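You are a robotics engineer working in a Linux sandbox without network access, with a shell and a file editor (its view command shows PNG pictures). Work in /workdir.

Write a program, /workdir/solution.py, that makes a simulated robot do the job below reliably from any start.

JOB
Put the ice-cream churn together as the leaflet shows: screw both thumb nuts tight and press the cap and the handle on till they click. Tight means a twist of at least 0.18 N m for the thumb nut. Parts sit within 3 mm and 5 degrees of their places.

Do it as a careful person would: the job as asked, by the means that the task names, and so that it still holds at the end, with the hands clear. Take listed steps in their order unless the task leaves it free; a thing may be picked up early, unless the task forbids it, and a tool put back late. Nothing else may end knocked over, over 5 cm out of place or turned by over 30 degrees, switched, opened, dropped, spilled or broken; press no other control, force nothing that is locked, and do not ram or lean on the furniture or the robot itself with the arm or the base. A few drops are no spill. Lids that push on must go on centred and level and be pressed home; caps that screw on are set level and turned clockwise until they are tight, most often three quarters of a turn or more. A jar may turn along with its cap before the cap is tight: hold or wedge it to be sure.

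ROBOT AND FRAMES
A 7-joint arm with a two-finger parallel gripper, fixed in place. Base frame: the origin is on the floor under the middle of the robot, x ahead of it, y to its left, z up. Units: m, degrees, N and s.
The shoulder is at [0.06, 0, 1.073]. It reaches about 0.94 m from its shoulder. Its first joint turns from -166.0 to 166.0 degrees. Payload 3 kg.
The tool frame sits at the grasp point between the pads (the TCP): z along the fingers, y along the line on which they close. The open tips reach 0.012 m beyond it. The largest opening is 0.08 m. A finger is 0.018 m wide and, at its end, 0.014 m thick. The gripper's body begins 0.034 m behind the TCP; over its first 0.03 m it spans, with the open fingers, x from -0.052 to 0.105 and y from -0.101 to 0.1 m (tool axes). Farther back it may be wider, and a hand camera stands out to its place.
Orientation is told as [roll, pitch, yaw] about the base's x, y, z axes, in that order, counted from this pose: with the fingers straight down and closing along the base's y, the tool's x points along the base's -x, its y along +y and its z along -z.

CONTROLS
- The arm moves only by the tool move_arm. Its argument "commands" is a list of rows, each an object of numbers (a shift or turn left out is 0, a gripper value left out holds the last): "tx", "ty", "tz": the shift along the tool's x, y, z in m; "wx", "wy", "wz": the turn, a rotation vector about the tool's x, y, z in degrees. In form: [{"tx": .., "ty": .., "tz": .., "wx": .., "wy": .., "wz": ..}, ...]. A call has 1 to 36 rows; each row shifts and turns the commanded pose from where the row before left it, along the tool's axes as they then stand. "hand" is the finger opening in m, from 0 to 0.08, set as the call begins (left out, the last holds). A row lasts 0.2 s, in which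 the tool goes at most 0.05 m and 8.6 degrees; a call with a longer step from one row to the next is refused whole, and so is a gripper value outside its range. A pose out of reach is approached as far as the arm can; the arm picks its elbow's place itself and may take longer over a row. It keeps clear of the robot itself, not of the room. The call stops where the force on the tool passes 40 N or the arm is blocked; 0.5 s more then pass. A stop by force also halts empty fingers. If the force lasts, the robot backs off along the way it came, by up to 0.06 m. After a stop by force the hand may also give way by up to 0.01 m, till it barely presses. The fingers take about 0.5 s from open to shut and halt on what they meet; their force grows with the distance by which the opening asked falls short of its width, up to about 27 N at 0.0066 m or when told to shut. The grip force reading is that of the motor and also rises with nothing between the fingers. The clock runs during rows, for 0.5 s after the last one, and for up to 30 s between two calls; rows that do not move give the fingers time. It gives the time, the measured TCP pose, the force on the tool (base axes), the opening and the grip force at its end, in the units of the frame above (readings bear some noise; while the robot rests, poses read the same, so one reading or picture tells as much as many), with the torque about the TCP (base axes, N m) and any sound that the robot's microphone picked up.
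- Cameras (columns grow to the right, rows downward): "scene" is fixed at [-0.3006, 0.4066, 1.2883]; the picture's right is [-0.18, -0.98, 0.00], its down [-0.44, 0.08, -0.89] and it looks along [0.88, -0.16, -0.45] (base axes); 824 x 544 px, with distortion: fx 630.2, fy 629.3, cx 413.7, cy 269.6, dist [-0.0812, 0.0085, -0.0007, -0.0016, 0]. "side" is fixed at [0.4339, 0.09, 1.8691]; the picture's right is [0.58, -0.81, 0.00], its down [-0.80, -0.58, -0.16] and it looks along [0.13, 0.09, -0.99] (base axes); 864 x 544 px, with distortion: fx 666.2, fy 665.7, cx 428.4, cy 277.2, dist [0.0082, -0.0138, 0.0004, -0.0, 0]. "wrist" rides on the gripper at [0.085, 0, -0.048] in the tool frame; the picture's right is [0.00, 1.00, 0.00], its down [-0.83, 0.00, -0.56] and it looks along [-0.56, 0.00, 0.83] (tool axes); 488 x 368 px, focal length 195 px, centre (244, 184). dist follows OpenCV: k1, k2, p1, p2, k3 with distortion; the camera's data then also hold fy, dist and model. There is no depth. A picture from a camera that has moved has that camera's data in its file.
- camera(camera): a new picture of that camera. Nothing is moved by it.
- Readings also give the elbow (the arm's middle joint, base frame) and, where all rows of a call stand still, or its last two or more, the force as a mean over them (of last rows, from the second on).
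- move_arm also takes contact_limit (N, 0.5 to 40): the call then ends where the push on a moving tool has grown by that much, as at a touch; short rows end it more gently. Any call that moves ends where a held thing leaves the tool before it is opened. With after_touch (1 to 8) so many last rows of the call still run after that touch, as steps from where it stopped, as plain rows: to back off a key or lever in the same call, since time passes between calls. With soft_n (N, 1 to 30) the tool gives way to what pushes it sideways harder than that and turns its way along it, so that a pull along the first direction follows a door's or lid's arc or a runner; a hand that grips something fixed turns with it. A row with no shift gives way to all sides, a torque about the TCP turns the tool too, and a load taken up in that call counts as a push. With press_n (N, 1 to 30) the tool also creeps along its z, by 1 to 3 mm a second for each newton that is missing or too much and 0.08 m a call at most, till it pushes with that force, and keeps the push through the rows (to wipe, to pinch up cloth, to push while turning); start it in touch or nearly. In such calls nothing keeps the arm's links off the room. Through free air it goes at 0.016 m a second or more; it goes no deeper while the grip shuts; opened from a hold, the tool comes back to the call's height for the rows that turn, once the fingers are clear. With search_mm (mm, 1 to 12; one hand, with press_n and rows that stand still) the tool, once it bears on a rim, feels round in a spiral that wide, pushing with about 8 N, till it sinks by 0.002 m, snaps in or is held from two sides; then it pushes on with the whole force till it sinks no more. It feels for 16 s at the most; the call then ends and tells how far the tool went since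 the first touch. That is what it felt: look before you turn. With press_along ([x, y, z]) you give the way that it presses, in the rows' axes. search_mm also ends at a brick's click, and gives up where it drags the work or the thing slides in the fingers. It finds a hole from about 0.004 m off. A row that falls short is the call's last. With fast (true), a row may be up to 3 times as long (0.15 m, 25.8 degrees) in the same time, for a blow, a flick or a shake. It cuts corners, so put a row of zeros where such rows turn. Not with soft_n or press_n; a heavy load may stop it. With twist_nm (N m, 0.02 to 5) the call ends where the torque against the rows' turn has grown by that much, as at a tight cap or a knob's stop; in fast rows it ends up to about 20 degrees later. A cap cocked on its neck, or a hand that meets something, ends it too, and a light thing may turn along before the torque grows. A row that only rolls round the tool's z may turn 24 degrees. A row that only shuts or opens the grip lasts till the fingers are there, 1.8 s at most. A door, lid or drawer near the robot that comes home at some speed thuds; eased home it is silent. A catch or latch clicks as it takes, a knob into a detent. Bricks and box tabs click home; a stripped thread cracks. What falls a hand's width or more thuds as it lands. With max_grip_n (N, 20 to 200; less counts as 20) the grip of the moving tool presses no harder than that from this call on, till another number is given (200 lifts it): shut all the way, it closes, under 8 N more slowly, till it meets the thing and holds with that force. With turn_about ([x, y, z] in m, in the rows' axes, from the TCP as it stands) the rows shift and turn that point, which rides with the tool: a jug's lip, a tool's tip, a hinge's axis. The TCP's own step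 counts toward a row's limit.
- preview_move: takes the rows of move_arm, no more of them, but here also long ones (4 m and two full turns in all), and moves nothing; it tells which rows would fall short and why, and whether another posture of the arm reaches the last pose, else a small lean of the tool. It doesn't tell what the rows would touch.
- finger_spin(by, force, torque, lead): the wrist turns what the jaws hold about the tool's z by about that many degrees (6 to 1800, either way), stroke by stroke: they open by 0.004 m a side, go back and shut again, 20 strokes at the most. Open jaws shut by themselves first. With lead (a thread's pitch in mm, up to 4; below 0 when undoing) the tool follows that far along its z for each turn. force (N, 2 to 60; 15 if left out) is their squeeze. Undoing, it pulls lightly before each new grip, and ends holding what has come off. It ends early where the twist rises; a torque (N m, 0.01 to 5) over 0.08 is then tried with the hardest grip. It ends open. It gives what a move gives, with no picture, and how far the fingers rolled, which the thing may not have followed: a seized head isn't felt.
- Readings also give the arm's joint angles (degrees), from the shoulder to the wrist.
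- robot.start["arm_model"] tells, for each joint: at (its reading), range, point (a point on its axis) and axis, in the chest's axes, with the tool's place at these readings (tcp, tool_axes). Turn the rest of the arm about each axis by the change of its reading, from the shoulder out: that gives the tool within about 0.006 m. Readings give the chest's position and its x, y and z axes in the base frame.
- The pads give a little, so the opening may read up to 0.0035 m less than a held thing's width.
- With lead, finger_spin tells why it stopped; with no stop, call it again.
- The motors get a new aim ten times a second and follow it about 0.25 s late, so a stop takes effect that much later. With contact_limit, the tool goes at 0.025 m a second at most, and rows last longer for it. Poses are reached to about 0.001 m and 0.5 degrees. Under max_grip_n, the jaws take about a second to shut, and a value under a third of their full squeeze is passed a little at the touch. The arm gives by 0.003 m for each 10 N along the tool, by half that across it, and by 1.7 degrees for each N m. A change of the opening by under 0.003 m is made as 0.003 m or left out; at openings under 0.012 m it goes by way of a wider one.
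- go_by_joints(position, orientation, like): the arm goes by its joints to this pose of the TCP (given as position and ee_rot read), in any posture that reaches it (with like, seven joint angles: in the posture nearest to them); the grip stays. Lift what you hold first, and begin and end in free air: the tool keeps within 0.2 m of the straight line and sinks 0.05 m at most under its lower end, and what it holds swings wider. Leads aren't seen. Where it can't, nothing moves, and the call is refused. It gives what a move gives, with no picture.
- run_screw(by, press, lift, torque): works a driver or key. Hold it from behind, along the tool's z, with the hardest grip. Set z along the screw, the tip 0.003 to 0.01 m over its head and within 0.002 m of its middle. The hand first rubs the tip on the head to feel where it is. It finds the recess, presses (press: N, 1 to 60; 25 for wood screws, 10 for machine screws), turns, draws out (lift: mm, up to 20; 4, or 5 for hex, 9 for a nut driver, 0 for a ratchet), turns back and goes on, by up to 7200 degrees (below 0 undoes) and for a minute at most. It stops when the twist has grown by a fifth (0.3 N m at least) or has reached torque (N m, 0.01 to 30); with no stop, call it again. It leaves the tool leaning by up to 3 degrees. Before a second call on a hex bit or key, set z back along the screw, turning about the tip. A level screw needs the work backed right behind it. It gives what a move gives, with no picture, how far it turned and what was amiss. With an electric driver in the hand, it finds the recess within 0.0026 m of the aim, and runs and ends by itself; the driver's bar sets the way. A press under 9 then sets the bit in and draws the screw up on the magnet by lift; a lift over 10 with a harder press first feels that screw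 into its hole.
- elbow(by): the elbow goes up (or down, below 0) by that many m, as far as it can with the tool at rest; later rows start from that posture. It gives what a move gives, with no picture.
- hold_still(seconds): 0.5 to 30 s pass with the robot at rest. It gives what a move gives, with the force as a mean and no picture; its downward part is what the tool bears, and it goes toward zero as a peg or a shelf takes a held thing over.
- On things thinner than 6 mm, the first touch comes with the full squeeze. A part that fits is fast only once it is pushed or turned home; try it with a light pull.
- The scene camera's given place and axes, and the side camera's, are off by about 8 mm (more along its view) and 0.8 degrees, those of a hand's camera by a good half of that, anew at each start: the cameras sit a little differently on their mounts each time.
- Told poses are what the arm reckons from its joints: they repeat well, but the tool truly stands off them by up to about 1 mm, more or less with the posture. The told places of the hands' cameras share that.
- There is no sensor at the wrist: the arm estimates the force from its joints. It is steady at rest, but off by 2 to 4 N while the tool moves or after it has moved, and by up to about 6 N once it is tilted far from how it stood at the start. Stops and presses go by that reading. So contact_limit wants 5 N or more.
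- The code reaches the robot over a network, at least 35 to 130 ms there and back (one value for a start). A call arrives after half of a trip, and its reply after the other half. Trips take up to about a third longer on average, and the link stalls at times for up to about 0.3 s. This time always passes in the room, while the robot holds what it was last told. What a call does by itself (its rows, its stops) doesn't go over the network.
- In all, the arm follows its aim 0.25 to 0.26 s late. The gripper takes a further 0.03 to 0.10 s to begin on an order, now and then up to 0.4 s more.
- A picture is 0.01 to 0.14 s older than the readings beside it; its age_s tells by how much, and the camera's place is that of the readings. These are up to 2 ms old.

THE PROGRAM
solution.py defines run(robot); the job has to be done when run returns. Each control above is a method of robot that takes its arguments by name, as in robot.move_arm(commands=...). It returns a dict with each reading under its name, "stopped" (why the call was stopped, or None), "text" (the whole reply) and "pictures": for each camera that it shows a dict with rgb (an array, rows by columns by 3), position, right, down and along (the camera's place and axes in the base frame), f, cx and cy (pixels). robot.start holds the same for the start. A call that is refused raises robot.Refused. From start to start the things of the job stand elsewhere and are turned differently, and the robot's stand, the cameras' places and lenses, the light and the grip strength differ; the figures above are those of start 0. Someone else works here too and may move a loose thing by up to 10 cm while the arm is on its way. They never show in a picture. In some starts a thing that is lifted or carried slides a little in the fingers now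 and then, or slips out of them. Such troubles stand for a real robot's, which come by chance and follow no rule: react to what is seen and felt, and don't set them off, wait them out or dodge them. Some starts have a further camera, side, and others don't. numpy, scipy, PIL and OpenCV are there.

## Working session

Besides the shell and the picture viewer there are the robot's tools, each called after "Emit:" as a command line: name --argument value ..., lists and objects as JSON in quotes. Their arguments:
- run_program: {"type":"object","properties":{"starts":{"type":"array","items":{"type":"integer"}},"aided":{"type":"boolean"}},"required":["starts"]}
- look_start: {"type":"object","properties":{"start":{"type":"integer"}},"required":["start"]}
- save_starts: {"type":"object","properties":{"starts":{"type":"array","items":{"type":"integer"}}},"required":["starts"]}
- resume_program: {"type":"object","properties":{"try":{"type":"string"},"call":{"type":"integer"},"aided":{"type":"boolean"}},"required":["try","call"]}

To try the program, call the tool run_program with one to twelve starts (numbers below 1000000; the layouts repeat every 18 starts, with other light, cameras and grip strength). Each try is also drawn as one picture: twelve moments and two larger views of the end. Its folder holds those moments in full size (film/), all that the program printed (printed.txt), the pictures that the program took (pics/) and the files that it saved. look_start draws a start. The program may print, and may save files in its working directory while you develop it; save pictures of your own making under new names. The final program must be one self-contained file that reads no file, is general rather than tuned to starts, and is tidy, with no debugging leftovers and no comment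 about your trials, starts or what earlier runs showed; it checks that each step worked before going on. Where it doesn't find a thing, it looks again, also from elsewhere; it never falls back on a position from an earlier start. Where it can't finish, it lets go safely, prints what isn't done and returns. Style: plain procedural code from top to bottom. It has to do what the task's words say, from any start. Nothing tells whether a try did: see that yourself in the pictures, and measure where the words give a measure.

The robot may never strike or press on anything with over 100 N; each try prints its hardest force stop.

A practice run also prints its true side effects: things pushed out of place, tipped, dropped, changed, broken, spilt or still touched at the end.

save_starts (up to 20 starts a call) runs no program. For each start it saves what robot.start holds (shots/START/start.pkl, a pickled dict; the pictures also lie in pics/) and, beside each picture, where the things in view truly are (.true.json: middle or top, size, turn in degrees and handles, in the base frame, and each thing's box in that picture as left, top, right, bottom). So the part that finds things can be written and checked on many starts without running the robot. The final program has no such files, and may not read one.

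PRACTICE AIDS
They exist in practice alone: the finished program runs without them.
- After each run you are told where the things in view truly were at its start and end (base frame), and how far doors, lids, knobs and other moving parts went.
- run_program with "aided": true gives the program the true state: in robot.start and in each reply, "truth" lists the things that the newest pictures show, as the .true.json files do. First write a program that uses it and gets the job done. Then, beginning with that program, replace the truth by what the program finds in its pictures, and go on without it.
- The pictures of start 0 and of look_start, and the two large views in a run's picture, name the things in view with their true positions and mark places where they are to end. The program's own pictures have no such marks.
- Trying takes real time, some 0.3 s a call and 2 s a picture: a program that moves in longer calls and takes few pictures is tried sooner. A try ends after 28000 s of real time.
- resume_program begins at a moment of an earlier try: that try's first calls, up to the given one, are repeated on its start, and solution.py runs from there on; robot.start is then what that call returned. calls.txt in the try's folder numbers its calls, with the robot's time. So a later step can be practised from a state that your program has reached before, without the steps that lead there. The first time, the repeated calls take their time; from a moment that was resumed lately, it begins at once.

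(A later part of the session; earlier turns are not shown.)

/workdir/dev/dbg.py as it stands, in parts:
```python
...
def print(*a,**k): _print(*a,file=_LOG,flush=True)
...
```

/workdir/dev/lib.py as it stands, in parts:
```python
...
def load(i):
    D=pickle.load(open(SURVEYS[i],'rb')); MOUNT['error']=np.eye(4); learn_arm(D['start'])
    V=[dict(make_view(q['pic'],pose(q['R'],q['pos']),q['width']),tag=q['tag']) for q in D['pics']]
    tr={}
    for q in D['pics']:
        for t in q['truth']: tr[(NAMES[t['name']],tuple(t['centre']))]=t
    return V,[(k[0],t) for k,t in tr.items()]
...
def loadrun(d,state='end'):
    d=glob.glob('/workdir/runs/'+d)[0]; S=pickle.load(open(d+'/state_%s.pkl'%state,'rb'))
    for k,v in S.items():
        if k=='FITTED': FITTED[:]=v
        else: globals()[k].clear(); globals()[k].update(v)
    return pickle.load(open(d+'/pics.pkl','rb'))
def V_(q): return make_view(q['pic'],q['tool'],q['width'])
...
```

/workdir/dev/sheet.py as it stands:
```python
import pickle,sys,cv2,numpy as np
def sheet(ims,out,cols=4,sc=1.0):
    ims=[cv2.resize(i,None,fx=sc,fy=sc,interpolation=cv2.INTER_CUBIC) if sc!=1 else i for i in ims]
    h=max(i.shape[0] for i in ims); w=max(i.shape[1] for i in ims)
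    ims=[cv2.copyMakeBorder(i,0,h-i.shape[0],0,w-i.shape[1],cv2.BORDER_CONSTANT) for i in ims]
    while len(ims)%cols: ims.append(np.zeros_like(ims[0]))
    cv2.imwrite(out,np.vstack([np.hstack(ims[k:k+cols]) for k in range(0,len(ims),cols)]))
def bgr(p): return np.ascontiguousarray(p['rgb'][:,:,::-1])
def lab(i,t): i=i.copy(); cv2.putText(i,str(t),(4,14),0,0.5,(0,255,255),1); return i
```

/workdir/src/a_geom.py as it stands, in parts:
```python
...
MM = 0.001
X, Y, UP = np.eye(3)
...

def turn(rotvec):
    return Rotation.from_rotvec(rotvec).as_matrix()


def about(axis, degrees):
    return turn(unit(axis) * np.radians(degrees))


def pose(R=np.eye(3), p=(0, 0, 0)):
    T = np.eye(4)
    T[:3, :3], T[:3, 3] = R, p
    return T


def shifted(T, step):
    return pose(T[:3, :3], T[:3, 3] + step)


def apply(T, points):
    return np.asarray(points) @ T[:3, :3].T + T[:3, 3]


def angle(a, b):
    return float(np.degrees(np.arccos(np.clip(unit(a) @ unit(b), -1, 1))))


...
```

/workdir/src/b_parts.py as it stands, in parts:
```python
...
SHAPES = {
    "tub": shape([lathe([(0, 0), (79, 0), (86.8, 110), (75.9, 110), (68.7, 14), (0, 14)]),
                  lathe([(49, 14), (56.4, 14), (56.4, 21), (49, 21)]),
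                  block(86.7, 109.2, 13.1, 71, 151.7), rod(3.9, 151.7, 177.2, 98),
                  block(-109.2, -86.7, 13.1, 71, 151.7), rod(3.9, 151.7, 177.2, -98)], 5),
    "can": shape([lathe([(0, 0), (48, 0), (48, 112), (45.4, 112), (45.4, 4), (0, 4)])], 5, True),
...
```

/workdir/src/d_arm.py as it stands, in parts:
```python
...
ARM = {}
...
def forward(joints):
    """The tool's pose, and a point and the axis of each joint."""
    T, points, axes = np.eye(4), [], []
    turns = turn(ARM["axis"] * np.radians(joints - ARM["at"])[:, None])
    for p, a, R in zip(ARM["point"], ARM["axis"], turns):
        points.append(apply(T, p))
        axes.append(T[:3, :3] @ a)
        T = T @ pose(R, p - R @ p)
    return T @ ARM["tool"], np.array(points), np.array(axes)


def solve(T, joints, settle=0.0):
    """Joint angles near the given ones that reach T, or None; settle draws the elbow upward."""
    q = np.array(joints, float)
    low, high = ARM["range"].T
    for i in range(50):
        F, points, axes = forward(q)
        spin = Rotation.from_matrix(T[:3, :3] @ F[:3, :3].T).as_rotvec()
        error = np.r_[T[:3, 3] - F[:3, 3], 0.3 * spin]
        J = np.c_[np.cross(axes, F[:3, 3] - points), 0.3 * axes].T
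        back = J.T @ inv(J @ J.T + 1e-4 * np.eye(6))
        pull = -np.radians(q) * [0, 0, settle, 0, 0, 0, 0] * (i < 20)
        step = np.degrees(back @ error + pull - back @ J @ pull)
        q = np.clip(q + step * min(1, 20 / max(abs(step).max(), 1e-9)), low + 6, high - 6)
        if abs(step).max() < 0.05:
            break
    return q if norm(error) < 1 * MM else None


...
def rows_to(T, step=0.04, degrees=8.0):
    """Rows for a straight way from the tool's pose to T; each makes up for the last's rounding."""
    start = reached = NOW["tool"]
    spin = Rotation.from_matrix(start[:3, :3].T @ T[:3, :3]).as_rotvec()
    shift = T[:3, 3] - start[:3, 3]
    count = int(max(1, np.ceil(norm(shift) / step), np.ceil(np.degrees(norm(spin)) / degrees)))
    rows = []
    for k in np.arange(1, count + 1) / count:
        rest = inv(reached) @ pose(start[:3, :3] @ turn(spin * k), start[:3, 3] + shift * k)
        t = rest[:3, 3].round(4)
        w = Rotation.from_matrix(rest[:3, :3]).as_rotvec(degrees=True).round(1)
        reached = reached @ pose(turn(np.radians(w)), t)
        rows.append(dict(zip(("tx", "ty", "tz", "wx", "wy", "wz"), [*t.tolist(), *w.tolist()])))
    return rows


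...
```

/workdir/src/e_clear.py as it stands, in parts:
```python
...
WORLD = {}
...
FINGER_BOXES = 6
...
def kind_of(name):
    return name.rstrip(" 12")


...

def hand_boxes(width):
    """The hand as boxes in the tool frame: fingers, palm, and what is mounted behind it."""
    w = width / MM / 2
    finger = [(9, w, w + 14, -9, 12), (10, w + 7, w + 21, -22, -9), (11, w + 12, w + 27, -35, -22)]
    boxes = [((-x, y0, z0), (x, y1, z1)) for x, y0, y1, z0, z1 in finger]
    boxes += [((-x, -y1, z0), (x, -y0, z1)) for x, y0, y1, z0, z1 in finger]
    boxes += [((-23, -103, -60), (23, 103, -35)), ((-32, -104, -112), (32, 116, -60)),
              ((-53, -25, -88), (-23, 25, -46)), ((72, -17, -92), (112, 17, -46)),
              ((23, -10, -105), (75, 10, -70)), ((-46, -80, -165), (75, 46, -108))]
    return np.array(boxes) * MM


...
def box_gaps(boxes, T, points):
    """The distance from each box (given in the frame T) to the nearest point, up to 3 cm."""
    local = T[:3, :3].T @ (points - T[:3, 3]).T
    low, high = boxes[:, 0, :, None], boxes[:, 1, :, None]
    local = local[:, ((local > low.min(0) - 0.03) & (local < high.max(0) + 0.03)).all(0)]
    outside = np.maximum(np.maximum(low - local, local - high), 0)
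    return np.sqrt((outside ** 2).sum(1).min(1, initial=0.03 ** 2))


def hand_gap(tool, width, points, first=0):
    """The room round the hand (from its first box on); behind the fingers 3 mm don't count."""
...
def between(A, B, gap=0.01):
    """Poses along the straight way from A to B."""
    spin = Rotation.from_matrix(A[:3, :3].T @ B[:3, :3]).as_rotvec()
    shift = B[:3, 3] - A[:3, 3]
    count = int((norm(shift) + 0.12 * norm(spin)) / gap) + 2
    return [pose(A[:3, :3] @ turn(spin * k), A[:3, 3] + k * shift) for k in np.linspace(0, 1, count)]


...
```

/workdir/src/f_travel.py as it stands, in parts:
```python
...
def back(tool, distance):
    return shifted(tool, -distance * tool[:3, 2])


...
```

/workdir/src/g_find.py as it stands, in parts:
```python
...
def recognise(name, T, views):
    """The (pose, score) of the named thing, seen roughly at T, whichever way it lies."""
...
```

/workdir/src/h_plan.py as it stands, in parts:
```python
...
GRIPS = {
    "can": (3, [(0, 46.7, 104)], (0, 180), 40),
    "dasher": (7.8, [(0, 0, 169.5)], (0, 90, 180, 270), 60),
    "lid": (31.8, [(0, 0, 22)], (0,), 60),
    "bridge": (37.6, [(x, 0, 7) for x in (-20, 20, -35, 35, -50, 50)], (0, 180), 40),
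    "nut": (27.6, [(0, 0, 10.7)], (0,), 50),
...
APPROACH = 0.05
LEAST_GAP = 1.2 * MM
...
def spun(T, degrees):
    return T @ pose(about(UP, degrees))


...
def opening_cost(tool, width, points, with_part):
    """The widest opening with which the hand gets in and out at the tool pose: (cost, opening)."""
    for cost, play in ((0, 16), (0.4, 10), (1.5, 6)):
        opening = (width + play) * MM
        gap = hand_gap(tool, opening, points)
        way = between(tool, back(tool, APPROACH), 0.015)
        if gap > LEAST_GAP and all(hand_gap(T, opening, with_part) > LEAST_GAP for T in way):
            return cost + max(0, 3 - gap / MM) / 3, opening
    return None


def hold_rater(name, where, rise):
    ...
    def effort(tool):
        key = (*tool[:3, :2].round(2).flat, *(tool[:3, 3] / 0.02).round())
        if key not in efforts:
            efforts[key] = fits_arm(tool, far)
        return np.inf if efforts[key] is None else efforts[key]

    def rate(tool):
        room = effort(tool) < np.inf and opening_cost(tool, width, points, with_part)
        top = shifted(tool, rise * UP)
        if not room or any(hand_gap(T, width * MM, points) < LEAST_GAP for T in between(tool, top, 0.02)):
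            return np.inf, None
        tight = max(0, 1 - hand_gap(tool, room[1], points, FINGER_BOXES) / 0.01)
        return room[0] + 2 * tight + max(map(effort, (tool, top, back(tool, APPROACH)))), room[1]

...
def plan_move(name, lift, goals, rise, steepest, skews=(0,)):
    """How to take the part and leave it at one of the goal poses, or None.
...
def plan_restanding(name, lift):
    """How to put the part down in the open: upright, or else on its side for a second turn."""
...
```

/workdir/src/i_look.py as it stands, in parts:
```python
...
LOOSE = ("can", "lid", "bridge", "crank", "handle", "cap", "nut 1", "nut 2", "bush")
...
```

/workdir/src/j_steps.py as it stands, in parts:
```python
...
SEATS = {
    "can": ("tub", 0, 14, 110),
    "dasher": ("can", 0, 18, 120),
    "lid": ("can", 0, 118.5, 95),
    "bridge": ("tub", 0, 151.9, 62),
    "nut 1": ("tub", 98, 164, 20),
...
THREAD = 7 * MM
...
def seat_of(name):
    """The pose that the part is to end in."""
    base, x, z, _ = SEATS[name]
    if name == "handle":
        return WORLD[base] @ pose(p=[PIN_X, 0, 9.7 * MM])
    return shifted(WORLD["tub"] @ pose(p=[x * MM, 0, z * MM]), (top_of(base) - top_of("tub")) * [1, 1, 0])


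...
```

```bash
cd /workdir; cat src/i_look.py src/j_steps.py; cat dev/dbg.py build.sh dev/t_plan.py
```

```text
# ---------------------------------------------------------------- finding and measuring the things

HIGH = 1.15
LOOSE = ("can", "lid", "bridge", "crank", "handle", "cap", "nut 1", "nut 2", "bush")
FITTED = []
FOUND = 0.24

# where the hand looks from, in the tub's frame: x, y, z, yaw from straight ahead and lean
BENCH_SPOTS = ((0.3, -0.12, 0.31, 0, 5), (0.24, -0.02, 0.31, -90, 5), (0, -0.12, 0.33, 0, 10),
               (-0.3, -0.12, 0.31, 0, 5), (-0.24, -0.02, 0.31, 90, 5))
TUB_SPOTS = ((-0.09, -0.06, 0.27, -55, -22), (0, -0.02, 0.29, -90, 0), (0.07, 0, 0.27, -60, 25),
             (0, -0.02, 0.29, -45, 0), (0, -0.02, 0.29, 0, 0), (0.09, -0.06, 0.27, 55, -22),
             (0, -0.02, 0.29, 45, 0), (-0.07, 0, 0.27, 60, 25), (0, -0.02, 0.29, 90, 0),
             (0, -0.02, 0.29, 160, 0))
SPARE_SPOTS = ((0.35, -0.05, 0.27, 60, 0), (0.2, -0.16, 0.27, -40, 0), (0.17, 0.02, 0.29, 30, 0),
               (-0.17, 0.02, 0.29, -30, 0), (-0.15, -0.16, 0.27, 40, 0), (-0.35, -0.05, 0.27, -60, 0))


def glance(robot, T):
    """A list with the view from a high pose; empty where the arm can't get there."""
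    joints = posture(T)
    return [snap(robot)] if joints is not None and by_joints(robot, T, joints) else []


def glances(robot, spots):
    """Views from the spots, which lie higher than anything near them."""
    tub, views = WORLD["tub"], []
    go(robot, shifted(NOW["tool"], UP * max(tub[2, 3] + 0.29 - NOW["tool"][2, 3], 0)))
    for x, y, z, yaw, lean in spots:
        axes = hand_axes(heading(tub[:3, 1]) + yaw, lean)
        views += glance(robot, pose(axes, apply(tub, [x, y, z])))
    return views


def usual_tint(views):
    return np.median([np.median(view["tints"][view["free"]], 0) for view in views], 0)


def spot_tub(robot):
    """Find the tub roughly, starting where the scene camera points."""
    scene, shoulder = robot.start["pictures"]["scene"], ARM["point"][0] * [1, 1, 0]
    eye, along = np.array(scene["position"]), np.array(scene["along"])
    aim = eye + along * (ROOM["table"] - eye[2]) / along[2]
    go(robot, shifted(NOW["tool"], UP * (HIGH - NOW["tool"][2, 3])))
    for aside in (0, 25, -25, 50, -50):
        yaw = bearing(aim) + aside
        ahead = about(UP, yaw) @ X
        views = glance(robot, pose(hand_axes(yaw), shoulder + 0.4 * ahead + HIGH * UP))
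        if views:
            ROOM.update(right=yaw - 90, tint=usual_tint(views))
            T, score = search("tub", views, shoulder + 0.6 * ahead, 0.4, 3)
            log("first look", score, T)  #D
            if score > 0.15:
                ROOM["right"] = bearing(T[:3, 3]) - 90
                return recognise("tub", T, views)[0]
    raise Trouble("the tub was not found")


def calibrate(robot):
    """Measure the camera's mount and the tub; gives the views of the whole bench."""
    for _ in range(3):
        WORLD["tub"] = spot_tub(robot)
        wide, close = glances(robot, BENCH_SPOTS), glances(robot, TUB_SPOTS)
        views = wide + close
        ROOM["tint"] = usual_tint(views)
        matches = mount_from_features(views, matched_features(views))
        views = [mounted(view) for view in views]
        T = fit("tub", recognise("tub", WORLD["tub"], close)[0], close, freedom=UPRIGHT)[0]
        T, score = fit("tub", mount_from_tub(close, T), close, (1.5,), UPRIGHT)
        log("calibrated", matches, score, T, MOUNT["error"][:3, 3], name="tub", T=T)  #D
        if matches > 100 and score > 0.3:
            WORLD["tub"] = T
            ROOM.update(table=T[2, 3], middle=T[:3, 3], right=heading(T[:3, 0]), sharpness=score)
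            return [mounted(view) for view in views]
        del WORLD["tub"]
    raise Trouble("the tub could not be measured")


def survey(robot):
    """Find the bench and everything on it."""
    views = calibrate(robot)
    tub = WORLD["tub"]
    ROOM["bench"] = bench = search("bench", views, tub[:3, 3], 0.25, 2)[0]
    half = SHAPES["bench"]["high"]
    ROOM["walls"] = [(apply(bench, half * X), -bench[:3, 0]), (apply(bench, half * Y), -bench[:3, 1])]
    log("bench", bench)  #D
    WORLD["leaflet"] = search("leaflet", views, apply(tub, 0.3 * Y), 0.15, 2)[0]
    for name in BOARDS:
        WORLD[name] = search(name, views, tub[:3, 3], 0.45, 2)[0]
    T = WORLD["narrow board"] @ pose(p=SHAPES["narrow board"]["foot"])
    WORLD["dasher"] = best_fit("dasher", guesses_at("dasher", T, views), best_views(views, "dasher", T, []),
                               [], SLIDING)[0]
    for name in ("leaflet", *BOARDS, "dasher"): log("survey", name=name)  #D
    spare = SPARE_SPOTS
    for name in LOOSE:
        count = 3 if SHAPES[kind_of(name)]["size"] > 0.08 else 6
        T, score = search(name, views, tub[:3, 3], 0.6, count)
        if score < FOUND and spare:
            views, spare = views + glances(robot, spare), ()
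            T, score = search(name, views, tub[:3, 3], 0.6, count)
        if T is None:
            raise Trouble("the %s was not found" % name)
        WORLD[name] = T
        log("survey", score, name=name)  #D


def close_views(robot, name, count, views=()):
    """The given views and that many more of the named thing, each from a new side."""
    views = list(views)
    for _ in range(count):
        distance = 0.04 + 0.45 * SHAPES[kind_of(name)]["size"]
        views.append(look_at(robot, middle_of(name), distance, views, name))
    return views


def find_again(robot, name):
    """Search the whole bench for a part that is not where it was."""
    views = []
    for spots in (BENCH_SPOTS + TUB_SPOTS[1::3], SPARE_SPOTS):
        views += glances(robot, spots)
        T, score = search(name, views, WORLD["tub"][:3, 3], 0.6, 6)
        log("find again", score, name=name, T=T)  #D
        if score > FOUND:
            return T
    raise Trouble("the %s was not found" % name)


def move_churn(T):
    """Set the tub's pose, and move what is in it along."""
    change = T @ inv(WORLD["tub"])
    for name in [name for name in WORLD if name not in HELD and in_churn(name)] + ["tub"]:
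        WORLD[name] = change @ WORLD[name]


def in_churn(name):
    x, y, z = apply(inv(WORLD["tub"]), middle_of(name))
    return name != "tub" and np.hypot(x, y) < 0.115 and z > 0.04 and z - SHAPES[kind_of(name)]["middle"][2] > 0.012


def fit_tub(views, spans=(6, 4, 2.5, 1.5, 1.5)):
    others = [(kind_of(name), WORLD[name]) for name in WORLD if name not in HELD and in_churn(name)]
    return fit("tub", WORLD["tub"], views, spans, SLIDING, others)


def follow_tub(robot, views):
    """Bring the tub's pose up to date; tells whether it still stood where the views looked."""
    T, score = fit_tub(views)
    log("tub", score, name="tub", T=T)  #D
    if score > 0.6 * ROOM["sharpness"]:
        move_churn(T)
        return True
    views = glances(robot, TUB_SPOTS[::2])
    rest = {name: WORLD.pop(name) for name in list(WORLD) if name not in HELD and in_churn(name)}
    T, score = search("tub", views, WORLD["tub"][:3, 3], 0.15, 2)
    WORLD.update(rest)
    log("tub again", score, name="tub", T=T)  #D
    if score < 0.1:
        raise Trouble("the tub was not found again")
    move_churn(T)
    return False


def fit_in_churn(name, views):
    """The (pose, score) of a part that was put into the churn."""
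    kind, T, freedom = kind_of(name), WORLD[name], ANY_WAY
    if kind == "dasher":
        arm = SHAPES[kind]["middle"]
        freedom = np.array([[*np.cross(axis, arm), *axis] for axis in np.eye(3)] + [[0, 0, 1, 0, 0, 0]])
    fits = [fit(kind, shifted(T, z * MM * UP), views, (4, 2.5, 1.5, 1.5), freedom, neighbours(name, T))
            for z in (0, 4, 8)]
    return max(fits, key=lambda f: f[1])


def measure(robot, name):
    """Look closely at the named part, wherever it has got to, and set its pose."""
    for _ in range(5):
        if name not in WORLD:
            WORLD[name] = find_again(robot, name)
        aim = middle_of(name)
        views = close_views(robot, name, 3)
        if not in_churn(name):
            T, score = recognise(name, WORLD[name], views)
        elif follow_tub(robot, views):
            T, score = fit_in_churn(name, views)
        else:
            continue
        log("measured", score, name=name, T=T)  #D
        if score > FOUND:
            WORLD[name] = T
            if norm(middle_of(name) - aim) < 0.02:
                return
            continue
        del WORLD[name]
        T, score = search(name, views[1:], aim, 0.14)
        log("searched", score, name=name, T=T)  #D
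        if score > FOUND:
            WORLD[name] = T
    raise Trouble("the %s could not be measured" % name)


# ---------------------------------------------------------------- moving a part

def see_grip(name, view, spans=(3, 2, 1.5, 1.5)):
    """The held part's (pose in the tool frame, score), allowing for a slip between the pads."""
    tool, zero = view["tool"], np.zeros(3)
    freedom = np.array([[*tool[:3, 0], *zero], [*tool[:3, 2], *zero], [*zero, *tool[:3, 1]]])
    others = neighbours(name, tool @ HELD[name])
    T, score = fit(kind_of(name), tool @ HELD[name], [view], spans, freedom, others)
    log("  in hand", score, apply(inv(tool) @ T, SHAPES[kind_of(name)]["middle"]) - apply(HELD[name], SHAPES[kind_of(name)]["middle"]), float(np.degrees(Rotation.from_matrix((inv(tool) @ T @ inv(HELD[name]))[:3, :3]).as_rotvec()[1])), "w%.1f" % (NOW["width"] * 1000), "believed", versus(name, tool @ HELD[name]))  #D
    return inv(tool) @ T, score


def pick(robot, name, plan):
    """Take the part as planned and lift it."""
    kind, take = kind_of(name), plan["take"]
    set_hand(robot, plan["opening"])
    travel(robot, back(take, APPROACH))
    T, score = fit(kind, WORLD[name], [snap(robot)], (2.5, 1.5), SLIDING, neighbours(name, WORLD[name]))
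    log("  before", score, T[:3, 3] - WORLD[name][:3, 3])  #D
    if score < 0.2:
        raise Trouble("the %s is no longer where it was" % name)
    go(robot, back(take, 0.03), 0.005, contact_limit=8)
    go(robot, take, 0.002, contact_limit=8)
    note(robot.move_arm(commands=[{}], hand=0.0))
    miss = (inv(take) @ NOW["tool"])[:3, 3]
    log("  shut", miss, state())  #D
    HELD[name] = shifted(plan["grip"], -miss * [1, 0, 1])
    if abs(NOW["width"] / MM - GRIPS[kind][0]) > 2.5:
        del HELD[name]
        set_hand(robot, plan["opening"])
        raise Trouble("the grip on the %s failed" % name)
    see_grip(name, snap(robot))
    go(robot, shifted(NOW["tool"], 0.015 * UP), 0.003)
    go(robot, shifted(take, plan["lift"] * UP), 0.008)
    see_grip(name, snap(robot))


def lower(robot, hand, slack):
    """Feed the held part down till the hand is at its pose; where it catches, try to each side."""
    asides = np.vstack([[0, 0, 0], circle(0.8 * MM, 0, 5), circle(1.6 * MM, 0, 8)])
    for aside in asides:
        if aside.any():
            height = NOW["tool"][2, 3] - hand[2, 3] + 3 * MM
            go(robot, shifted(NOW["tool"], 3 * MM * UP))
            go(robot, shifted(hand, aside + height * UP))
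        move(robot, shifted(hand, aside - 3 * MM * UP), MM, contact_limit=6)
        log("  lowered", aside, NOW["tool"][:3, 3] - hand[:3, 3], state())  #D
        if NOW["tool"][2, 3] - hand[2, 3] < slack:
            return
    raise Trouble("the part did not go home")


def release(robot, name, opening):
    WORLD[name] = NOW["tool"] @ HELD.pop(name)
    set_hand(robot, opening)
    go(robot, back(NOW["tool"], 0.015), 0.003)
    go(robot, back(NOW["tool"], APPROACH - 0.015), 0.01)


def deliver(robot, name, plan):
    """Carry the held part over its goal, lower it and let it go."""
    hand = plan["goal"] @ inv(HELD[name])
    travel(robot, shifted(hand, plan["rise"] * UP))
    go(robot, shifted(hand, plan["rise"] * UP))
    view = snap(robot)
    see_grip(name, view)
    T, score = fit_tub([view], (3, 2, 1.5))  #D
    log("  hover tub", score, T[:3, 3] - WORLD["tub"][:3, 3], versus("tub", WORLD["tub"]))  #D
    lower(robot, hand, 2.5 * MM)
    see_grip(name, snap(robot))  #D
    release(robot, name, plan["release"])


def let_go(robot):
    """Put down what the hand holds and get clear."""
    for name in list(HELD):
        if NOW["width"] < 1.5 * MM:
            del HELD[name], WORLD[name]
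            continue
        raise Trouble("stuck")
    go(robot, back(NOW["tool"], 0.03), 0.01)


# ---------------------------------------------------------------- the assembly

# name: (the part it is centred on, x and z of its place on the tub, the height it is lowered from), mm
SEATS = {
    "can": ("tub", 0, 14, 110),
    "dasher": ("can", 0, 18, 120),
    "lid": ("can", 0, 118.5, 95),
    "bridge": ("tub", 0, 151.9, 62),
    "nut 1": ("tub", 98, 164, 20),
    "nut 2": ("tub", -98, 164, 20),
    "bush": ("bridge", 0, 153.6, 60),
    "crank": ("bush", 0, 175.3, 38),
    "cap": ("bush", 0, 194, 20),
    "handle": ("crank", 61, 185, 30),
}
THREAD = 7 * MM
FAST = set()


def top_of(name):
    return apply(WORLD[name], SHAPES[kind_of(name)]["high"] * UP)


def seat_of(name):
    """The pose that the part is to end in."""
    base, x, z, _ = SEATS[name]
    if name == "handle":
        return WORLD[base] @ pose(p=[PIN_X, 0, 9.7 * MM])
    return shifted(WORLD["tub"] @ pose(p=[x * MM, 0, z * MM]), (top_of(base) - top_of("tub")) * [1, 1, 0])


def on_seat(name):
    """Whether the part sits at its place; one that is still to be fastened may stand higher."""
    kind, T, seat = kind_of(name), WORLD[name], seat_of(name)
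    off = middle_of(name) - apply(seat, SHAPES[kind]["middle"])
    yaw = wrap(heading(T[:3, 0]) - heading(seat[:3, 0]), 180 if kind == "bridge" else 360)
    spare = THREAD if kind in ("nut", "cap", "handle") and name not in FAST else 0
    log("  off seat", name, off, angle(T[:3, 2], seat[:3, 2]), float(yaw))  #D
    return (norm(off[:2]) < (8 if kind == "dasher" else 3) * MM and off[2] < 2.5 * MM + spare
            and angle(T[:3, 2], seat[:3, 2]) < 5 and (SHAPES[kind]["round"] or abs(yaw) < 10))


def fetch(robot, name):
    """Bring the part to its place, or first stand it where a grip for that can be had."""
    kind, seat, rise = kind_of(name), seat_of(name), SEATS[name][3] * MM
    if kind == "nut":
        seat = shifted(seat, THREAD * UP)
    lift = max(seat[2, 3] + rise - WORLD[name][2, 3], 0.02) if in_churn(name) else 0.04
    spins = range(0, 360, 30) if SHAPES[kind]["round"] else (0, 180) if kind == "bridge" else (0,)
    plan = plan_move(name, lift, [spun(seat, spin) for spin in spins], rise, GRIPS[kind][3])
    log("plan", name, plan and (round(plan["cost"], 1), desc(plan["take"]), desc(plan["goal"] @ inv(plan["grip"])), (plan["grip"][:3, 3] * 1000).round(), plan["opening"], plan["release"]))  #D
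    plan = plan or plan_restanding(name, lift)
    FAST.discard(name)
    pick(robot, name, plan)
    HEARD.clear()
    deliver(robot, name, plan)


def screw_down(robot, name):
    """Turn the nut until it is tight."""
    tool = upright_hand(top_of(name) - MM * UP, 0.042, name)
    lowest = seat_of(name)[2, 3] + 14.5 * MM
    set_hand(robot, 0.042)
    travel(robot, back(tool, 0.03))
    go(robot, tool, 0.002, contact_limit=8)
    for _ in range(6):
        reply = note(robot.finger_spin(by=720, force=60, torque=0.3, lead=1.25))
        log("  spun", reply["fingers rolled"], NOW["tool"][:3, 3] - seat_of(name)[:3, 3], state())  #D
        if "torque asked for" in (reply["stopped"] or ""):
            FAST.add(name)
            break
        if NOW["tool"][2, 3] < lowest:
            go(robot, shifted(NOW["tool"], (lowest + MM - NOW["tool"][2, 3]) * UP))
    WORLD[name] = seat_of(name)
    go(robot, back(NOW["tool"], 0.04), 0.008)


def press_home(robot, name):
    """Push on the part with the shut fingertips until it clicks."""
    tool = upright_hand(top_of(name) + 0.014 * UP, 0.0, name)
    set_hand(robot, 0.0)
    travel(robot, back(tool, 0.02))
    go(robot, tool, 0.004, contact_limit=8)
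    for force in (10, 15, 20, 25, 30):
        if any("snap" in sound or "click" in sound for sound in HEARD):
            break
        note(robot.move_arm(commands=[{}] * 10, press_n=force))
        log("  pressed", force, NOW["tool"][:3, 3] - tool[:3, 3], state())  #D
    if any("snap" in sound or "click" in sound for sound in HEARD):
        FAST.add(name)
    go(robot, back(tool, 0.03), 0.005)


def install(robot, name):
    """Look at the part and do what is still missing, until it sits fast at its place."""
    fasten = {"nut": screw_down, "cap": press_home, "handle": press_home}.get(kind_of(name))
    for _ in range(8):
        try:
            set_hand(robot, 0.08)
            measure(robot, name)
            if not on_seat(name):
                fetch(robot, name)
            elif fasten and name not in FAST:
                fasten(robot, name)
            else:
                return
        except Trouble as trouble:
            print("%s: %s" % (name, trouble))
            log("TROUBLE", state())  #D
            let_go(robot)
    raise Trouble("the %s could not be fitted" % name)


def run(robot):
    learn_arm(robot.start)
    try:
        survey(robot)
        save("survey")  #D
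        for name in SEATS:
            install(robot, name)
            FITTED.append(name)
            save(name)  #D
    except Trouble as trouble:
        print("Stopped: %s. Not done: %s." % (trouble, ", ".join(n for n in SEATS if n not in FITTED)))

# ---- dev helpers
import pickle, os, time, traceback
np.set_printoptions(precision=2,suppress=True,linewidth=170)
NAMES={'churn tub':'tub','churn can':'can','churn dasher':'dasher','can lid':'lid','churn bridge':'bridge','white bush':'bush','red crank':'crank','thumb nut':'nut','shaft cap':'cap','crank handle':'handle','crank board':'wide board','dasher board':'narrow board','leaflet':'leaflet'}
_LOG=open('log.txt','w'); _print=print
def print(*a,**k): _print(*a,file=_LOG,flush=True)
PICS=[]; TRUTH={}; T00=time.process_time(); CALLS=[0]
def snap(robot):
    note(robot.hold_still(seconds=0.5))
    r=robot.camera(camera="wrist"); p=r["pictures"]["wrist"]
    PICS.append(dict(pic=p,tool=NOW['tool'].copy(),width=NOW['width'],truth=r.get('truth'),world={k:v.copy() for k,v in WORLD.items()},held=dict(HELD),mount=MOUNT['error'].copy()))
    seen={}
    for t in r.get('truth') or []: seen.setdefault(NAMES.get(t['name']),[]).append(t)
    for k,ts in seen.items():
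        old=TRUTH.get(k,[])
        if k=='nut' and len(ts)==1 and old:
            far=[o for o in old if norm(np.subtract(o['centre'],ts[0]['centre']))>0.02]; ts=ts+far[-1:]
        elif k!='nut' and old and k not in HELD and norm(np.subtract(old[0]['centre'],ts[0]['centre']))>0.004: print('      truth: %s moved'%k,old[0]['centre'],'->',ts[0]['centre'])
        TRUTH[k]=ts
    return make_view(p, NOW["tool"], NOW["width"])
def desc(T): return '%s t%.1f h%.0f y%.1f'%((T[:3,3]*1000).round(1),angle(T[:3,2],UP),heading(T[:3,2]),heading(T[:3,0]))
def versus(name,T):
    k=kind_of(name); m=apply(T,SHAPES[k]['middle'])
    if k not in TRUTH: return ''
    t=min(TRUTH[k],key=lambda t:norm(m-t['centre']))
    return '| err %s true t%s y%s'%(((m-t['centre'])*1000).round(1),t['tilt'],t['yaw'])
def log(tag,*a,name=None,T=None):
    out=[]
    for x in a:
        if isinstance(x,np.ndarray) and x.shape==(4,4): out.append(desc(x))
        elif isinstance(x,np.ndarray): out.append(str((x*1000).round(1)))
        elif isinstance(x,float): out.append('%.2f'%x)
        else: out.append(str(x))
    if name:
        T=WORLD.get(name) if T is None else T
        if T is not None: out+=[desc(T),versus(name,T)]
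    print('[%.0f c%.0f p%d]'%(NOW['reply']['time'],time.process_time()-T00,len(PICS)-1),tag,name or '',*out,flush=True)
def save(tag):
    pickle.dump(dict(WORLD=WORLD,HELD=HELD,ROOM=ROOM,MOUNT=MOUNT,ARM=ARM,FITTED=FITTED,NOW={k:v for k,v in NOW.items() if k!='reply'}),open('state_%s.pkl'%tag.replace(' ',''),'wb'))
    print('saved',tag,'t=',NOW['reply']['time'])
def restore(robot,path):
    for k,v in pickle.load(open(path,'rb')).items():
        if k=='FITTED': FITTED[:]=v
        else: globals()[k].update(v)
    note(robot.hold_still(seconds=0.5))
def state():
    r=NOW['reply']; extra=[l for l in r['text'].split('\n') if not l.startswith(('time','position','ee_rot','wrist_force','torque','gripper_','joint angles','elbow','chest','truth','joints allow','stopped in','mean f'))]
    return 'F%s w%.1f %s %s'%(r['wrist_force'],r['gripper_width']*1000,(r['stopped'] or '')[:70],extra or '')
_run=globals().get('run')
def run(robot):
    try: (globals().get('xrun') or _run)(robot)
    except Exception: print(traceback.format_exc()); _print(traceback.format_exc()[-300:])
    finally:
        pickle.dump(PICS,open('pics.pkl','wb')); save('end')
#!/bin/sh
# build.sh            -> clean solution.py (lines ending in #D are dropped)
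# build.sh FILES...   -> solution.py with the #D lines and the dev files
cd /workdir
if [ $# -eq 0 ]; then cat src/*.py | grep -v '#D$' > solution.py; else cat src/*.py "$@" > solution.py; fi
python3 -c "import ast;ast.parse(open('/workdir/solution.py').read())"
from lib import *
def d2(T): return 'lean%.0f'%(angle(-T[:3,2],UP)*np.sign(T[2,0]))
for r in sys.argv[1:]:
    P=loadrun('023_start'+r,'survey'); out=[]; t0=time.time()
    for name in LOOSE:
        Q=[q for q in P if q.get('subject')==name]; T,s=recognise(name,WORLD[name],[V_(q) for q in Q])
        if s>.2: WORLD[name]=T
    for name in SEATS:
        kind, seat, rise = kind_of(name), seat_of(name), SEATS[name][3] * MM
        if kind == "nut": seat = shifted(seat, THREAD * UP)
        spins = range(0, 360, 30) if SHAPES[kind]["round"] else (0, 180) if kind == "bridge" else (0,)
        o=name[:4]
        for k in range(3):
            plan = plan_move(name, 0.04, [spun(seat, spin) for spin in spins], rise, GRIPS[kind][3])
            if plan: o+=' %.1f(%s>%s)'%(plan['cost'],d2(plan['take'])[4:],d2(plan['goal']@inv(plan['grip']))[4:]); break
            try: plan=plan_restanding(name,0.04)
            except Trouble: o+=' IMPOSSIBLE'; break
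            o+=' R%.1f(%s>%s t%.0f)'%(plan['cost'],d2(plan['take'])[4:],d2(plan['goal']@inv(plan['grip']))[4:],angle(plan['goal'][:3,2],UP)); WORLD[name]=plan['goal']
        WORLD[name]=seat_of(name); out.append(o)
    print(r,' | '.join(out),'%.0fs'%(time.time()-t0))
```

```bash
cd /workdir/dev; cat lib.py; cat > t_plan.py <<'E'
from lib import *
def d2(T): return '%.0f'%(angle(-T[:3,2],UP)*np.sign(T[2,0]))
for r in sys.argv[1:]:
    P=loadrun('023_start'+r,'survey'); out=[]; t0=time.time()
    cachef='/tmp/world_%s.pkl'%r
    if os.path.exists(cachef): WORLD.update(pickle.load(open(cachef,'rb')))
    else:
        for name in LOOSE:
            Q=[q for q in P if q.get('subject')==name]; T,s=recognise(name,WORLD[name],[V_(q) for q in Q])
            if s>.2: WORLD[name]=T
        pickle.dump(WORLD,open(cachef,'wb'))
    print(r,end=': ',flush=True)
    for name in SEATS:
        t0=time.time()
        kind, seat, rise = kind_of(name), seat_of(name), SEATS[name][3] * MM
        if kind == "nut": seat = shifted(seat, THREAD * UP)
        spins = range(0, 360, 30) if SHAPES[kind]["round"] else (0, 180) if kind == "bridge" else (0,)
        o=name[:4]+'[t%.0f]'%angle(WORLD[name][:3,2],UP)
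        for k in range(3):
            plan = plan_move(name, 0.04, [spun(seat, spin) for spin in spins], rise, GRIPS[kind][3])
            if plan: o+=' %.1f(%s>%s)'%(plan['cost'],d2(plan['take']),d2(plan['goal']@inv(plan['grip']))); break
            try: plan=plan_restanding(name,0.04)
            except Trouble: o+=' IMPOSSIBLE'; break
            o+=' R%.1f(%s>%s t%.0f)'%(plan['cost'],d2(plan['take']),d2(plan['goal']@inv(plan['grip'])),angle(plan['goal'][:3,2],UP)); WORLD[name]=plan['goal']
        WORLD[name]=seat_of(name); print(o,'%.0fs'%(time.time()-t0),end=' | ',flush=True)
    print()
E
(timeout 200 python3 t_plan.py 18 > /tmp/a.txt 2>&1 &  timeout 200 python3 t_plan.py 26 > /tmp/b.txt 2>&1; wait); cat /tmp/a.txt; echo; cat /tmp/b.txt
```

```text
import sys,glob,json,pickle,time; sys.path.insert(0,'/workdir/dev')
from sheet import *
for _f in sorted(glob.glob('/workdir/src/*.py')): exec(compile(open(_f).read(),_f,'exec'),globals())
np.set_printoptions(precision=2,suppress=True,linewidth=170)
NAMES={'churn tub':'tub','churn can':'can','churn dasher':'dasher','can lid':'lid','churn bridge':'bridge','white bush':'bush','red crank':'crank','thumb nut':'nut','shaft cap':'cap','crank handle':'handle','crank board':'wide board','dasher board':'narrow board','leaflet':'leaflet'}
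SURVEYS={int(f.split('start')[1].split('/')[0]):f for f in sorted(glob.glob('/workdir/runs/00[67]_start*/pics.pkl'))}
def load(i):
    D=pickle.load(open(SURVEYS[i],'rb')); MOUNT['error']=np.eye(4); learn_arm(D['start'])
    V=[dict(make_view(q['pic'],pose(q['R'],q['pos']),q['width']),tag=q['tag']) for q in D['pics']]
    tr={}
    for q in D['pics']:
        for t in q['truth']: tr[(NAMES[t['name']],tuple(t['centre']))]=t
    return V,[(k[0],t) for k,t in tr.items()]
def draw(items,view,size=300,pad=1.3,others=(),whole=False):
    uv=np.vstack([project(view,apply(T,seen_edges(k,T,view,others)[0])) for k,T in items]+[np.zeros((0,2))])
    if whole:
        im=cv2.resize(bgr(view),None,fx=whole,fy=whole,interpolation=cv2.INTER_CUBIC); uv=(uv+.5)*whole-.5
    else:
        b=project(view,apply(items[0][1],SHAPES[items[0][0]]['cloud']))
        c=(b.min(0)+b.max(0))/2; r=min(250,(b.max(0)-b.min(0)).max()/2*pad)
        k=size/(2*r); A=np.array([[k,0,size/2-k*c[0]],[0,k,size/2-k*c[1]]])
        im=cv2.warpAffine(bgr(view),A,(size,size),flags=cv2.INTER_CUBIC); uv=uv@A[:,:2].T+A[:,2]
    for u in uv: cv2.circle(im,(int(round(u[0])),int(round(u[1]))),1 if not whole else 0,(255,0,255),-1)
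    return im
MOUNTS=pickle.load(open('/workdir/dev/mounts.pkl','rb'))
def loadc(i):
    V,tr=load(i); MOUNT['error']=MOUNTS[i]; [mounted(v) for v in V]; WORLD.clear(); HELD.clear(); return V,tr
def from_truth(k,t):
    R=about(UP,t['yaw'])
    if 'board' in k: return pose(R,t['centre'][:2]+[0.74])
    return pose(R,np.array(t['centre'])-R@SHAPES[k]['middle'])
def desc(T): return '%s tilt %.1f hd %.1f yaw %.1f'%(T[:3,3]*1000,angle(T[:3,2],UP),heading(T[:3,2]),heading(T[:3,0]))

def log(*a,**k): pass
def loadrun(d,state='end'):
    d=glob.glob('/workdir/runs/'+d)[0]; S=pickle.load(open(d+'/state_%s.pkl'%state,'rb'))
    for k,v in S.items():
        if k=='FITTED': FITTED[:]=v
        else: globals()[k].clear(); globals()[k].update(v)
    return pickle.load(open(d+'/pics.pkl','rb'))
def V_(q): return make_view(q['pic'],q['tool'],q['width'])
def truth_of(P,name,T):
    k=kind_of(name); m=apply(T,SHAPES[k]['middle']); ts=[t for q in P for t in q['truth'] if NAMES[t['name']]==k]
    return min(ts,key=lambda t:norm(m-t['centre']))
Traceback (most recent call last):
  File "/workdir/dev/t_plan.py", line 6, in <module>
    if os.path.exists(cachef): WORLD.update(pickle.load(open(cachef,'rb')))
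       ^^
NameError: name 'os' is not defined. Did you forget to import 'os'?

Traceback (most recent call last):
  File "/workdir/dev/t_plan.py", line 6, in <module>
    if os.path.exists(cachef): WORLD.update(pickle.load(open(cachef,'rb')))
       ^^
NameError: name 'os' is not defined. Did you forget to import 'os'?
```

```bash
cd /workdir/dev; sed -i 's/^import sys,glob/import os,sys,glob/' lib.py; export OMP_NUM_THREADS=1 OPENBLAS_NUM_THREADS=1; (timeout 200 python3 t_plan.py 18 > /tmp/a.txt 2>&1 &  timeout 200 python3 t_plan.py 26 > /tmp/b.txt 2>&1; wait); cat /tmp/a.txt; echo; cat /tmp/b.txt
```

```text
18: can[t0] 0.0(0>0) 0s | dash[t0] 0.0(0>0) 0s | lid[t0] 5.8(40>40) 29s | brid[t0] 2.6(-0>0) 1s | nut [t0] 1.5(-0>0) 2s | nut [t0] 0.4(0>0) 1s | bush[t0] 1.4(0>0) 3s | cran[t36] R4.1(12>0 t0) 0.3(0>0) 0s | cap[t0] 2.2(-15>-15) 8s | hand[t86] 4.6(41>-45) 1s | 

26: can[t0] 0.0(0>0) 0s | dash[t0] 0.0(0>0) 0s | lid[t0] 5.8(40>40) 27s | brid[t4] 4.2(9>5) 1s | nut [t1] 0.3(-1>0) 0s | nut [t90] R6.8(0>0 t90) R6.0(-25>49 t16) 0.8(-11>5) 93s | bush[t3] 1.4(3>0) 3s | cran[t2] 0.7(-5>-5) 0s | 
```

```bash
cd /workdir/dev; export OMP_NUM_THREADS=1 OPENBLAS_NUM_THREADS=1; timeout 300 python3 -m cProfile -s tottime t_plan.py 18 2>&1 | head -40
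```

```text
18: can[t0] 0.0(0>0) 1s | dash[t0] 0.0(0>0) 0s | lid[t0] 5.8(40>40) 36s | brid[t0] 2.6(-0>0) 1s | nut [t0] 1.5(-0>0) 2s | nut [t0] 0.4(0>0) 1s | bush[t0] 1.4(0>0) 4s | cran[t36] R4.1(12>0 t0) 0.3(0>0) 0s | cap[t0] 2.2(-15>-15) 12s | hand[t86] 4.6(41>-45) 1s | 
         40039714 function calls (39999116 primitive calls) in 58.359 seconds

   Ordered by: internal time

   ncalls  tottime  percall  cumtime  percall filename:lineno(function)
    33227   10.975    0.000   18.951    0.001 e_clear.py:62(box_gaps)
  1018246    8.962    0.000    8.962    0.000 {method 'reduce' of 'numpy.ufunc' objects}
     3519    4.767    0.001   27.239    0.008 d_arm.py:37(solve)
    93027    3.824    0.000    8.507    0.000 d_arm.py:26(forward)
   760614    2.042    0.000    2.135    0.000 a_geom.py:51(apply)
  1233929    1.764    0.000    2.426    0.000 _twodim_base_impl.py:176(eye)
   110384    1.743    0.000    3.460    0.000 numeric.py:2373(isclose)
   181622    1.557    0.000    2.129    0.000 _index_tricks_impl.py:344(__getitem__)
    19809    1.114    0.000    3.464    0.000 e_clear.py:101(between)
    90563    1.104    0.000    3.835    0.000 numeric.py:1556(cross)
   939989    1.055    0.000    2.828    0.000 a_geom.py:41(pose)
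    90549    1.048    0.000    1.739    0.000 _linalg.py:1689(svd)
   207932    1.035    0.000    1.035    0.000 a_geom.py:33(turn)
   543393    0.963    0.000    1.506    0.000 numeric.py:1420(normalize_axis_tuple)
   164919    0.889    0.000    1.893    0.000 _linalg.py:557(inv)
  1043791    0.736    0.000    0.736    0.000 {built-in method numpy.array}
   271689    0.676    0.000    2.470    0.000 numeric.py:1482(moveaxis)
       12    0.674    0.056    1.921    0.160 h_plan.py:31(grip_options)
     2479    0.638    0.000    0.638    0.000 {built-in method scipy.spatial._distance_pybind.cdist_euclidean}
   441484    0.537    0.000    1.416    0.000 fromnumeric.py:89(_wrapreduction_any_all)
    34694    0.517    0.000   22.727    0.001 e_clear.py:71(hand_gap)
    37172    0.507    0.000    2.183    0.000 e_clear.py:43(floor_under)
    37172    0.448    0.000    2.631    0.000 e_clear.py:54(room_gap)
  1233949    0.434    0.000    0.434    0.000 {built-in method numpy.zeros}
   715059    0.371    0.000    0.371    0.000 {built-in method builtins.abs}
  2144504    0.344    0.000    0.344    0.000 {method 'append' of 'list' objects}
   365826    0.343    0.000    0.690    0.000 _linalg.py:207(_commonType)
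  2191465    0.337    0.000    0.349    0.000 {built-in method builtins.isinstance}
   110358    0.325    0.000    0.672    0.000 _linalg.py:2380(det)
    30289    0.321    0.000    0.495    0.000 function_base.py:26(linspace)
  3041541    0.294    0.000    0.294    0.000 {built-in method _operator.index}
   365855    0.251    0.000    0.486    0.000 _ufunc_config.py:448(__enter__)
   758357    0.233    0.000    0.233    0.000 {method 'astype' of 'numpy.ndarray' objects}
    80825    0.217    0.000    0.380    0.000 _linalg.py:2623(norm)
```

```bash
cd /workdir; python3 - <<'E'
import re
def sub(f,a,b,n=1):
    s=open(f).read(); assert a in s,(f,a); open(f,'w').write(s.replace(a,b) if n==0 else s.replace(a,b,n))
sub('src/a_geom.py','''def turn(rotvec):
    return Rotation.from_rotvec(rotvec).as_matrix()
''','''def turn(rotvec):
    return cv2.Rodrigues(np.asarray(rotvec, float))[0]


def rotvec_of(R):
    return cv2.Rodrigues(R)[0].ravel()
''')
sub('src/a_geom.py','''    T = np.eye(4)
    T[:3, :3], T[:3, 3] = R, p
''','''    T = np.zeros((4, 4))
    T[:3, :3], T[:3, 3], T[3, 3] = R, p, 1
''')
sub('src/d_arm.py','''    turns = turn(ARM["axis"] * np.radians(joints - ARM["at"])[:, None])
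    for p, a, R in zip(ARM["point"], ARM["axis"], turns):
        points.append(apply(T, p))
''','''    for p, a, change in zip(ARM["point"], ARM["axis"], np.radians(joints - ARM["at"])):
        R = turn(a * change)
        points.append(apply(T, p))
''')
sub('src/d_arm.py','''        spin = Rotation.from_matrix(T[:3, :3] @ F[:3, :3].T).as_rotvec()
        error = np.r_[T[:3, 3] - F[:3, 3], 0.3 * spin]
        J = np.c_[np.cross(axes, F[:3, 3] - points), 0.3 * axes].T
''','''        error = np.hstack([T[:3, 3] - F[:3, 3], 0.3 * rotvec_of(T[:3, :3] @ F[:3, :3].T)])
        J = np.hstack([np.cross(axes, F[:3, 3] - points), 0.3 * axes]).T
''')
sub('src/d_arm.py','spin = Rotation.from_matrix(start[:3, :3].T @ T[:3, :3]).as_rotvec()','spin = rotvec_of(start[:3, :3].T @ T[:3, :3])')
sub('src/d_arm.py','w = Rotation.from_matrix(rest[:3, :3]).as_rotvec(degrees=True).round(1)','w = np.degrees(rotvec_of(rest[:3, :3])).round(1)')
sub('src/e_clear.py','spin = Rotation.from_matrix(A[:3, :3].T @ B[:3, :3]).as_rotvec()','spin = rotvec_of(A[:3, :3].T @ B[:3, :3])')
sub('src/e_clear.py','''    low, high = boxes[:, 0, :, None], boxes[:, 1, :, None]
    local = local[:, ((local > low.min(0) - 0.03) & (local < high.max(0) + 0.03)).all(0)]
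    outside = np.maximum(np.maximum(low - local, local - high), 0)
    return np.sqrt((outside ** 2).sum(1).min(1, initial=0.03 ** 2))
''','''    low, high = np.float32(boxes[:, 0, :, None]), np.float32(boxes[:, 1, :, None])
    close = (local > low.min(0) - 0.03) & (local < high.max(0) + 0.03)
    local = np.float32(local.compress(close[0] & close[1] & close[2], 1))
    squares = np.maximum(abs(local - (low + high) / 2) - (high - low) / 2, 0) ** 2
    return np.sqrt((squares[:, 0] + squares[:, 1] + squares[:, 2]).min(1, initial=0.03 ** 2))
''')
sub('src/e_clear.py','''def hand_boxes(width):''','''@cache
def hand_boxes(width):''')
sub('src/h_plan.py','''    for cost, play in ((0, 16), (0.4, 10), (1.5, 6)):
        opening = (width + play) * MM
        gap = hand_gap(tool, opening, points)
        way = between(tool, back(tool, APPROACH), 0.015)
''','''    if hand_gap(tool, width * MM, points, FINGER_BOXES) < LEAST_GAP:
        return None
    way = between(tool, back(tool, APPROACH), 0.015)
    for cost, play in ((0, 16), (0.4, 10), (1.5, 6)):
        opening = (width + play) * MM
        gap = hand_gap(tool, opening, points)
''')
sub('src/h_plan.py','''        room = effort(tool) < np.inf and opening_cost(tool, width, points, with_part)
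        top = shifted(tool, rise * UP)
        if not room or any(hand_gap(T, width * MM, points) < LEAST_GAP for T in between(tool, top, 0.02)):
            return np.inf, None
''','''        room, top = opening_cost(tool, width, points, with_part), shifted(tool, rise * UP)
        if not room or effort(tool) == np.inf:
            return np.inf, None
        if any(hand_gap(T, width * MM, points) < LEAST_GAP for T in between(tool, top, 0.02)):
            return np.inf, None
''')
E
cd dev; export OMP_NUM_THREADS=1 OPENBLAS_NUM_THREADS=1; (timeout 250 python3 t_plan.py 18 > /tmp/a.txt 2>&1 &  timeout 250 python3 -m cProfile -s cumtime t_plan.py 26 > /tmp/b.txt 2>&1; wait); cat /tmp/a.txt; echo; head -32 /tmp/b.txt
```

```text
18: can[t0] 0.0(0>0) 0s | dash[t0] 0.0(0>0) 0s | lid[t0] 5.8(40>40) 8s | brid[t0] 2.6(-0>0) 0s | nut [t0] 1.5(-0>0) 0s | nut [t0] 0.4(0>0) 0s | bush[t0] 1.4(0>0) 1s | cran[t36] R4.1(12>0 t0) 0.3(0>0) 0s | cap[t0] 2.2(-10>-10) 4s | hand[t86] 4.5(41>-45) 1s | 

26: can[t0] 0.0(0>0) 0s | dash[t0] 0.0(0>0) 0s | lid[t0] 5.8(40>40) 12s | brid[t4] 4.2(9>5) 1s | nut [t1] 0.3(-1>0) 0s | nut [t90] R6.8(0>0 t90) R6.0(-25>49 t16) 0.8(-11>5) 34s | bush[t3] 1.4(3>0) 1s | cran[t2] 0.7(-5>-5) 0s | cap[t177] R15.1(52>-25 t100) 12.4(-25>75) 29s | hand[t86] 7.4(16>-70) 1s | 
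         50636932 function calls (50576356 primitive calls) in 80.272 seconds

   Ordered by: cumulative time

   ncalls  tottime  percall  cumtime  percall filename:lineno(function)
    521/1    0.005    0.000   80.273   80.273 {built-in method builtins.exec}
        1    0.002    0.002   80.273   80.273 t_plan.py:1(<module>)
       32    0.475    0.015   79.632    2.489 h_plan.py:96(plan_move)
   119647    0.300    0.000   72.175    0.001 h_plan.py:84(rate)
        3    0.005    0.002   60.852   20.284 h_plan.py:142(plan_restanding)
   304577    3.162    0.000   47.536    0.000 e_clear.py:73(hand_gap)
   119647    0.264    0.000   46.372    0.000 h_plan.py:59(opening_cost)
   141577   18.928    0.000   21.782    0.000 e_clear.py:63(box_gaps)
   307678    3.345    0.000   19.522    0.000 e_clear.py:55(room_gap)
    18703    0.155    0.000   18.821    0.001 h_plan.py:78(effort)
     3397    0.020    0.000   18.557    0.005 f_travel.py:77(fits_arm)
     3397    0.030    0.000   16.632    0.005 d_arm.py:58(posture)
     3397    2.143    0.001   16.472    0.005 d_arm.py:37(solve)
   307678    3.465    0.000   16.177    0.000 e_clear.py:44(floor_under)
    18570    0.022    0.000   11.685    0.001 {built-in method builtins.all}
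    60002    0.045    0.000   11.669    0.000 h_plan.py:67(<genexpr>)
91294/51396    0.039    0.000    9.884    0.000 {built-in method builtins.max}
    69692    3.248    0.000    8.750    0.000 d_arm.py:26(forward)
   681986    3.101    0.000    6.913    0.000 _linalg.py:557(inv)
       32    1.875    0.059    6.783    0.212 h_plan.py:31(grip_options)
83987/79565    0.041    0.000    6.305    0.000 {built-in method builtins.min}
    38562    0.083    0.000    6.260    0.000 h_plan.py:115(<genexpr>)
  1408754    5.458    0.000    5.616    0.000 a_geom.py:55(apply)
   955529    5.210    0.000    5.210    0.000 {Rodrigues}
    22675    0.025    0.000    4.684    0.000 {built-in method builtins.any}
    22683    0.024    0.000    4.653    0.000 h_plan.py:88(<genexpr>)
```

```bash
cd /workdir; ./build.sh dev/dbg.py
```

```text
(no output)
```

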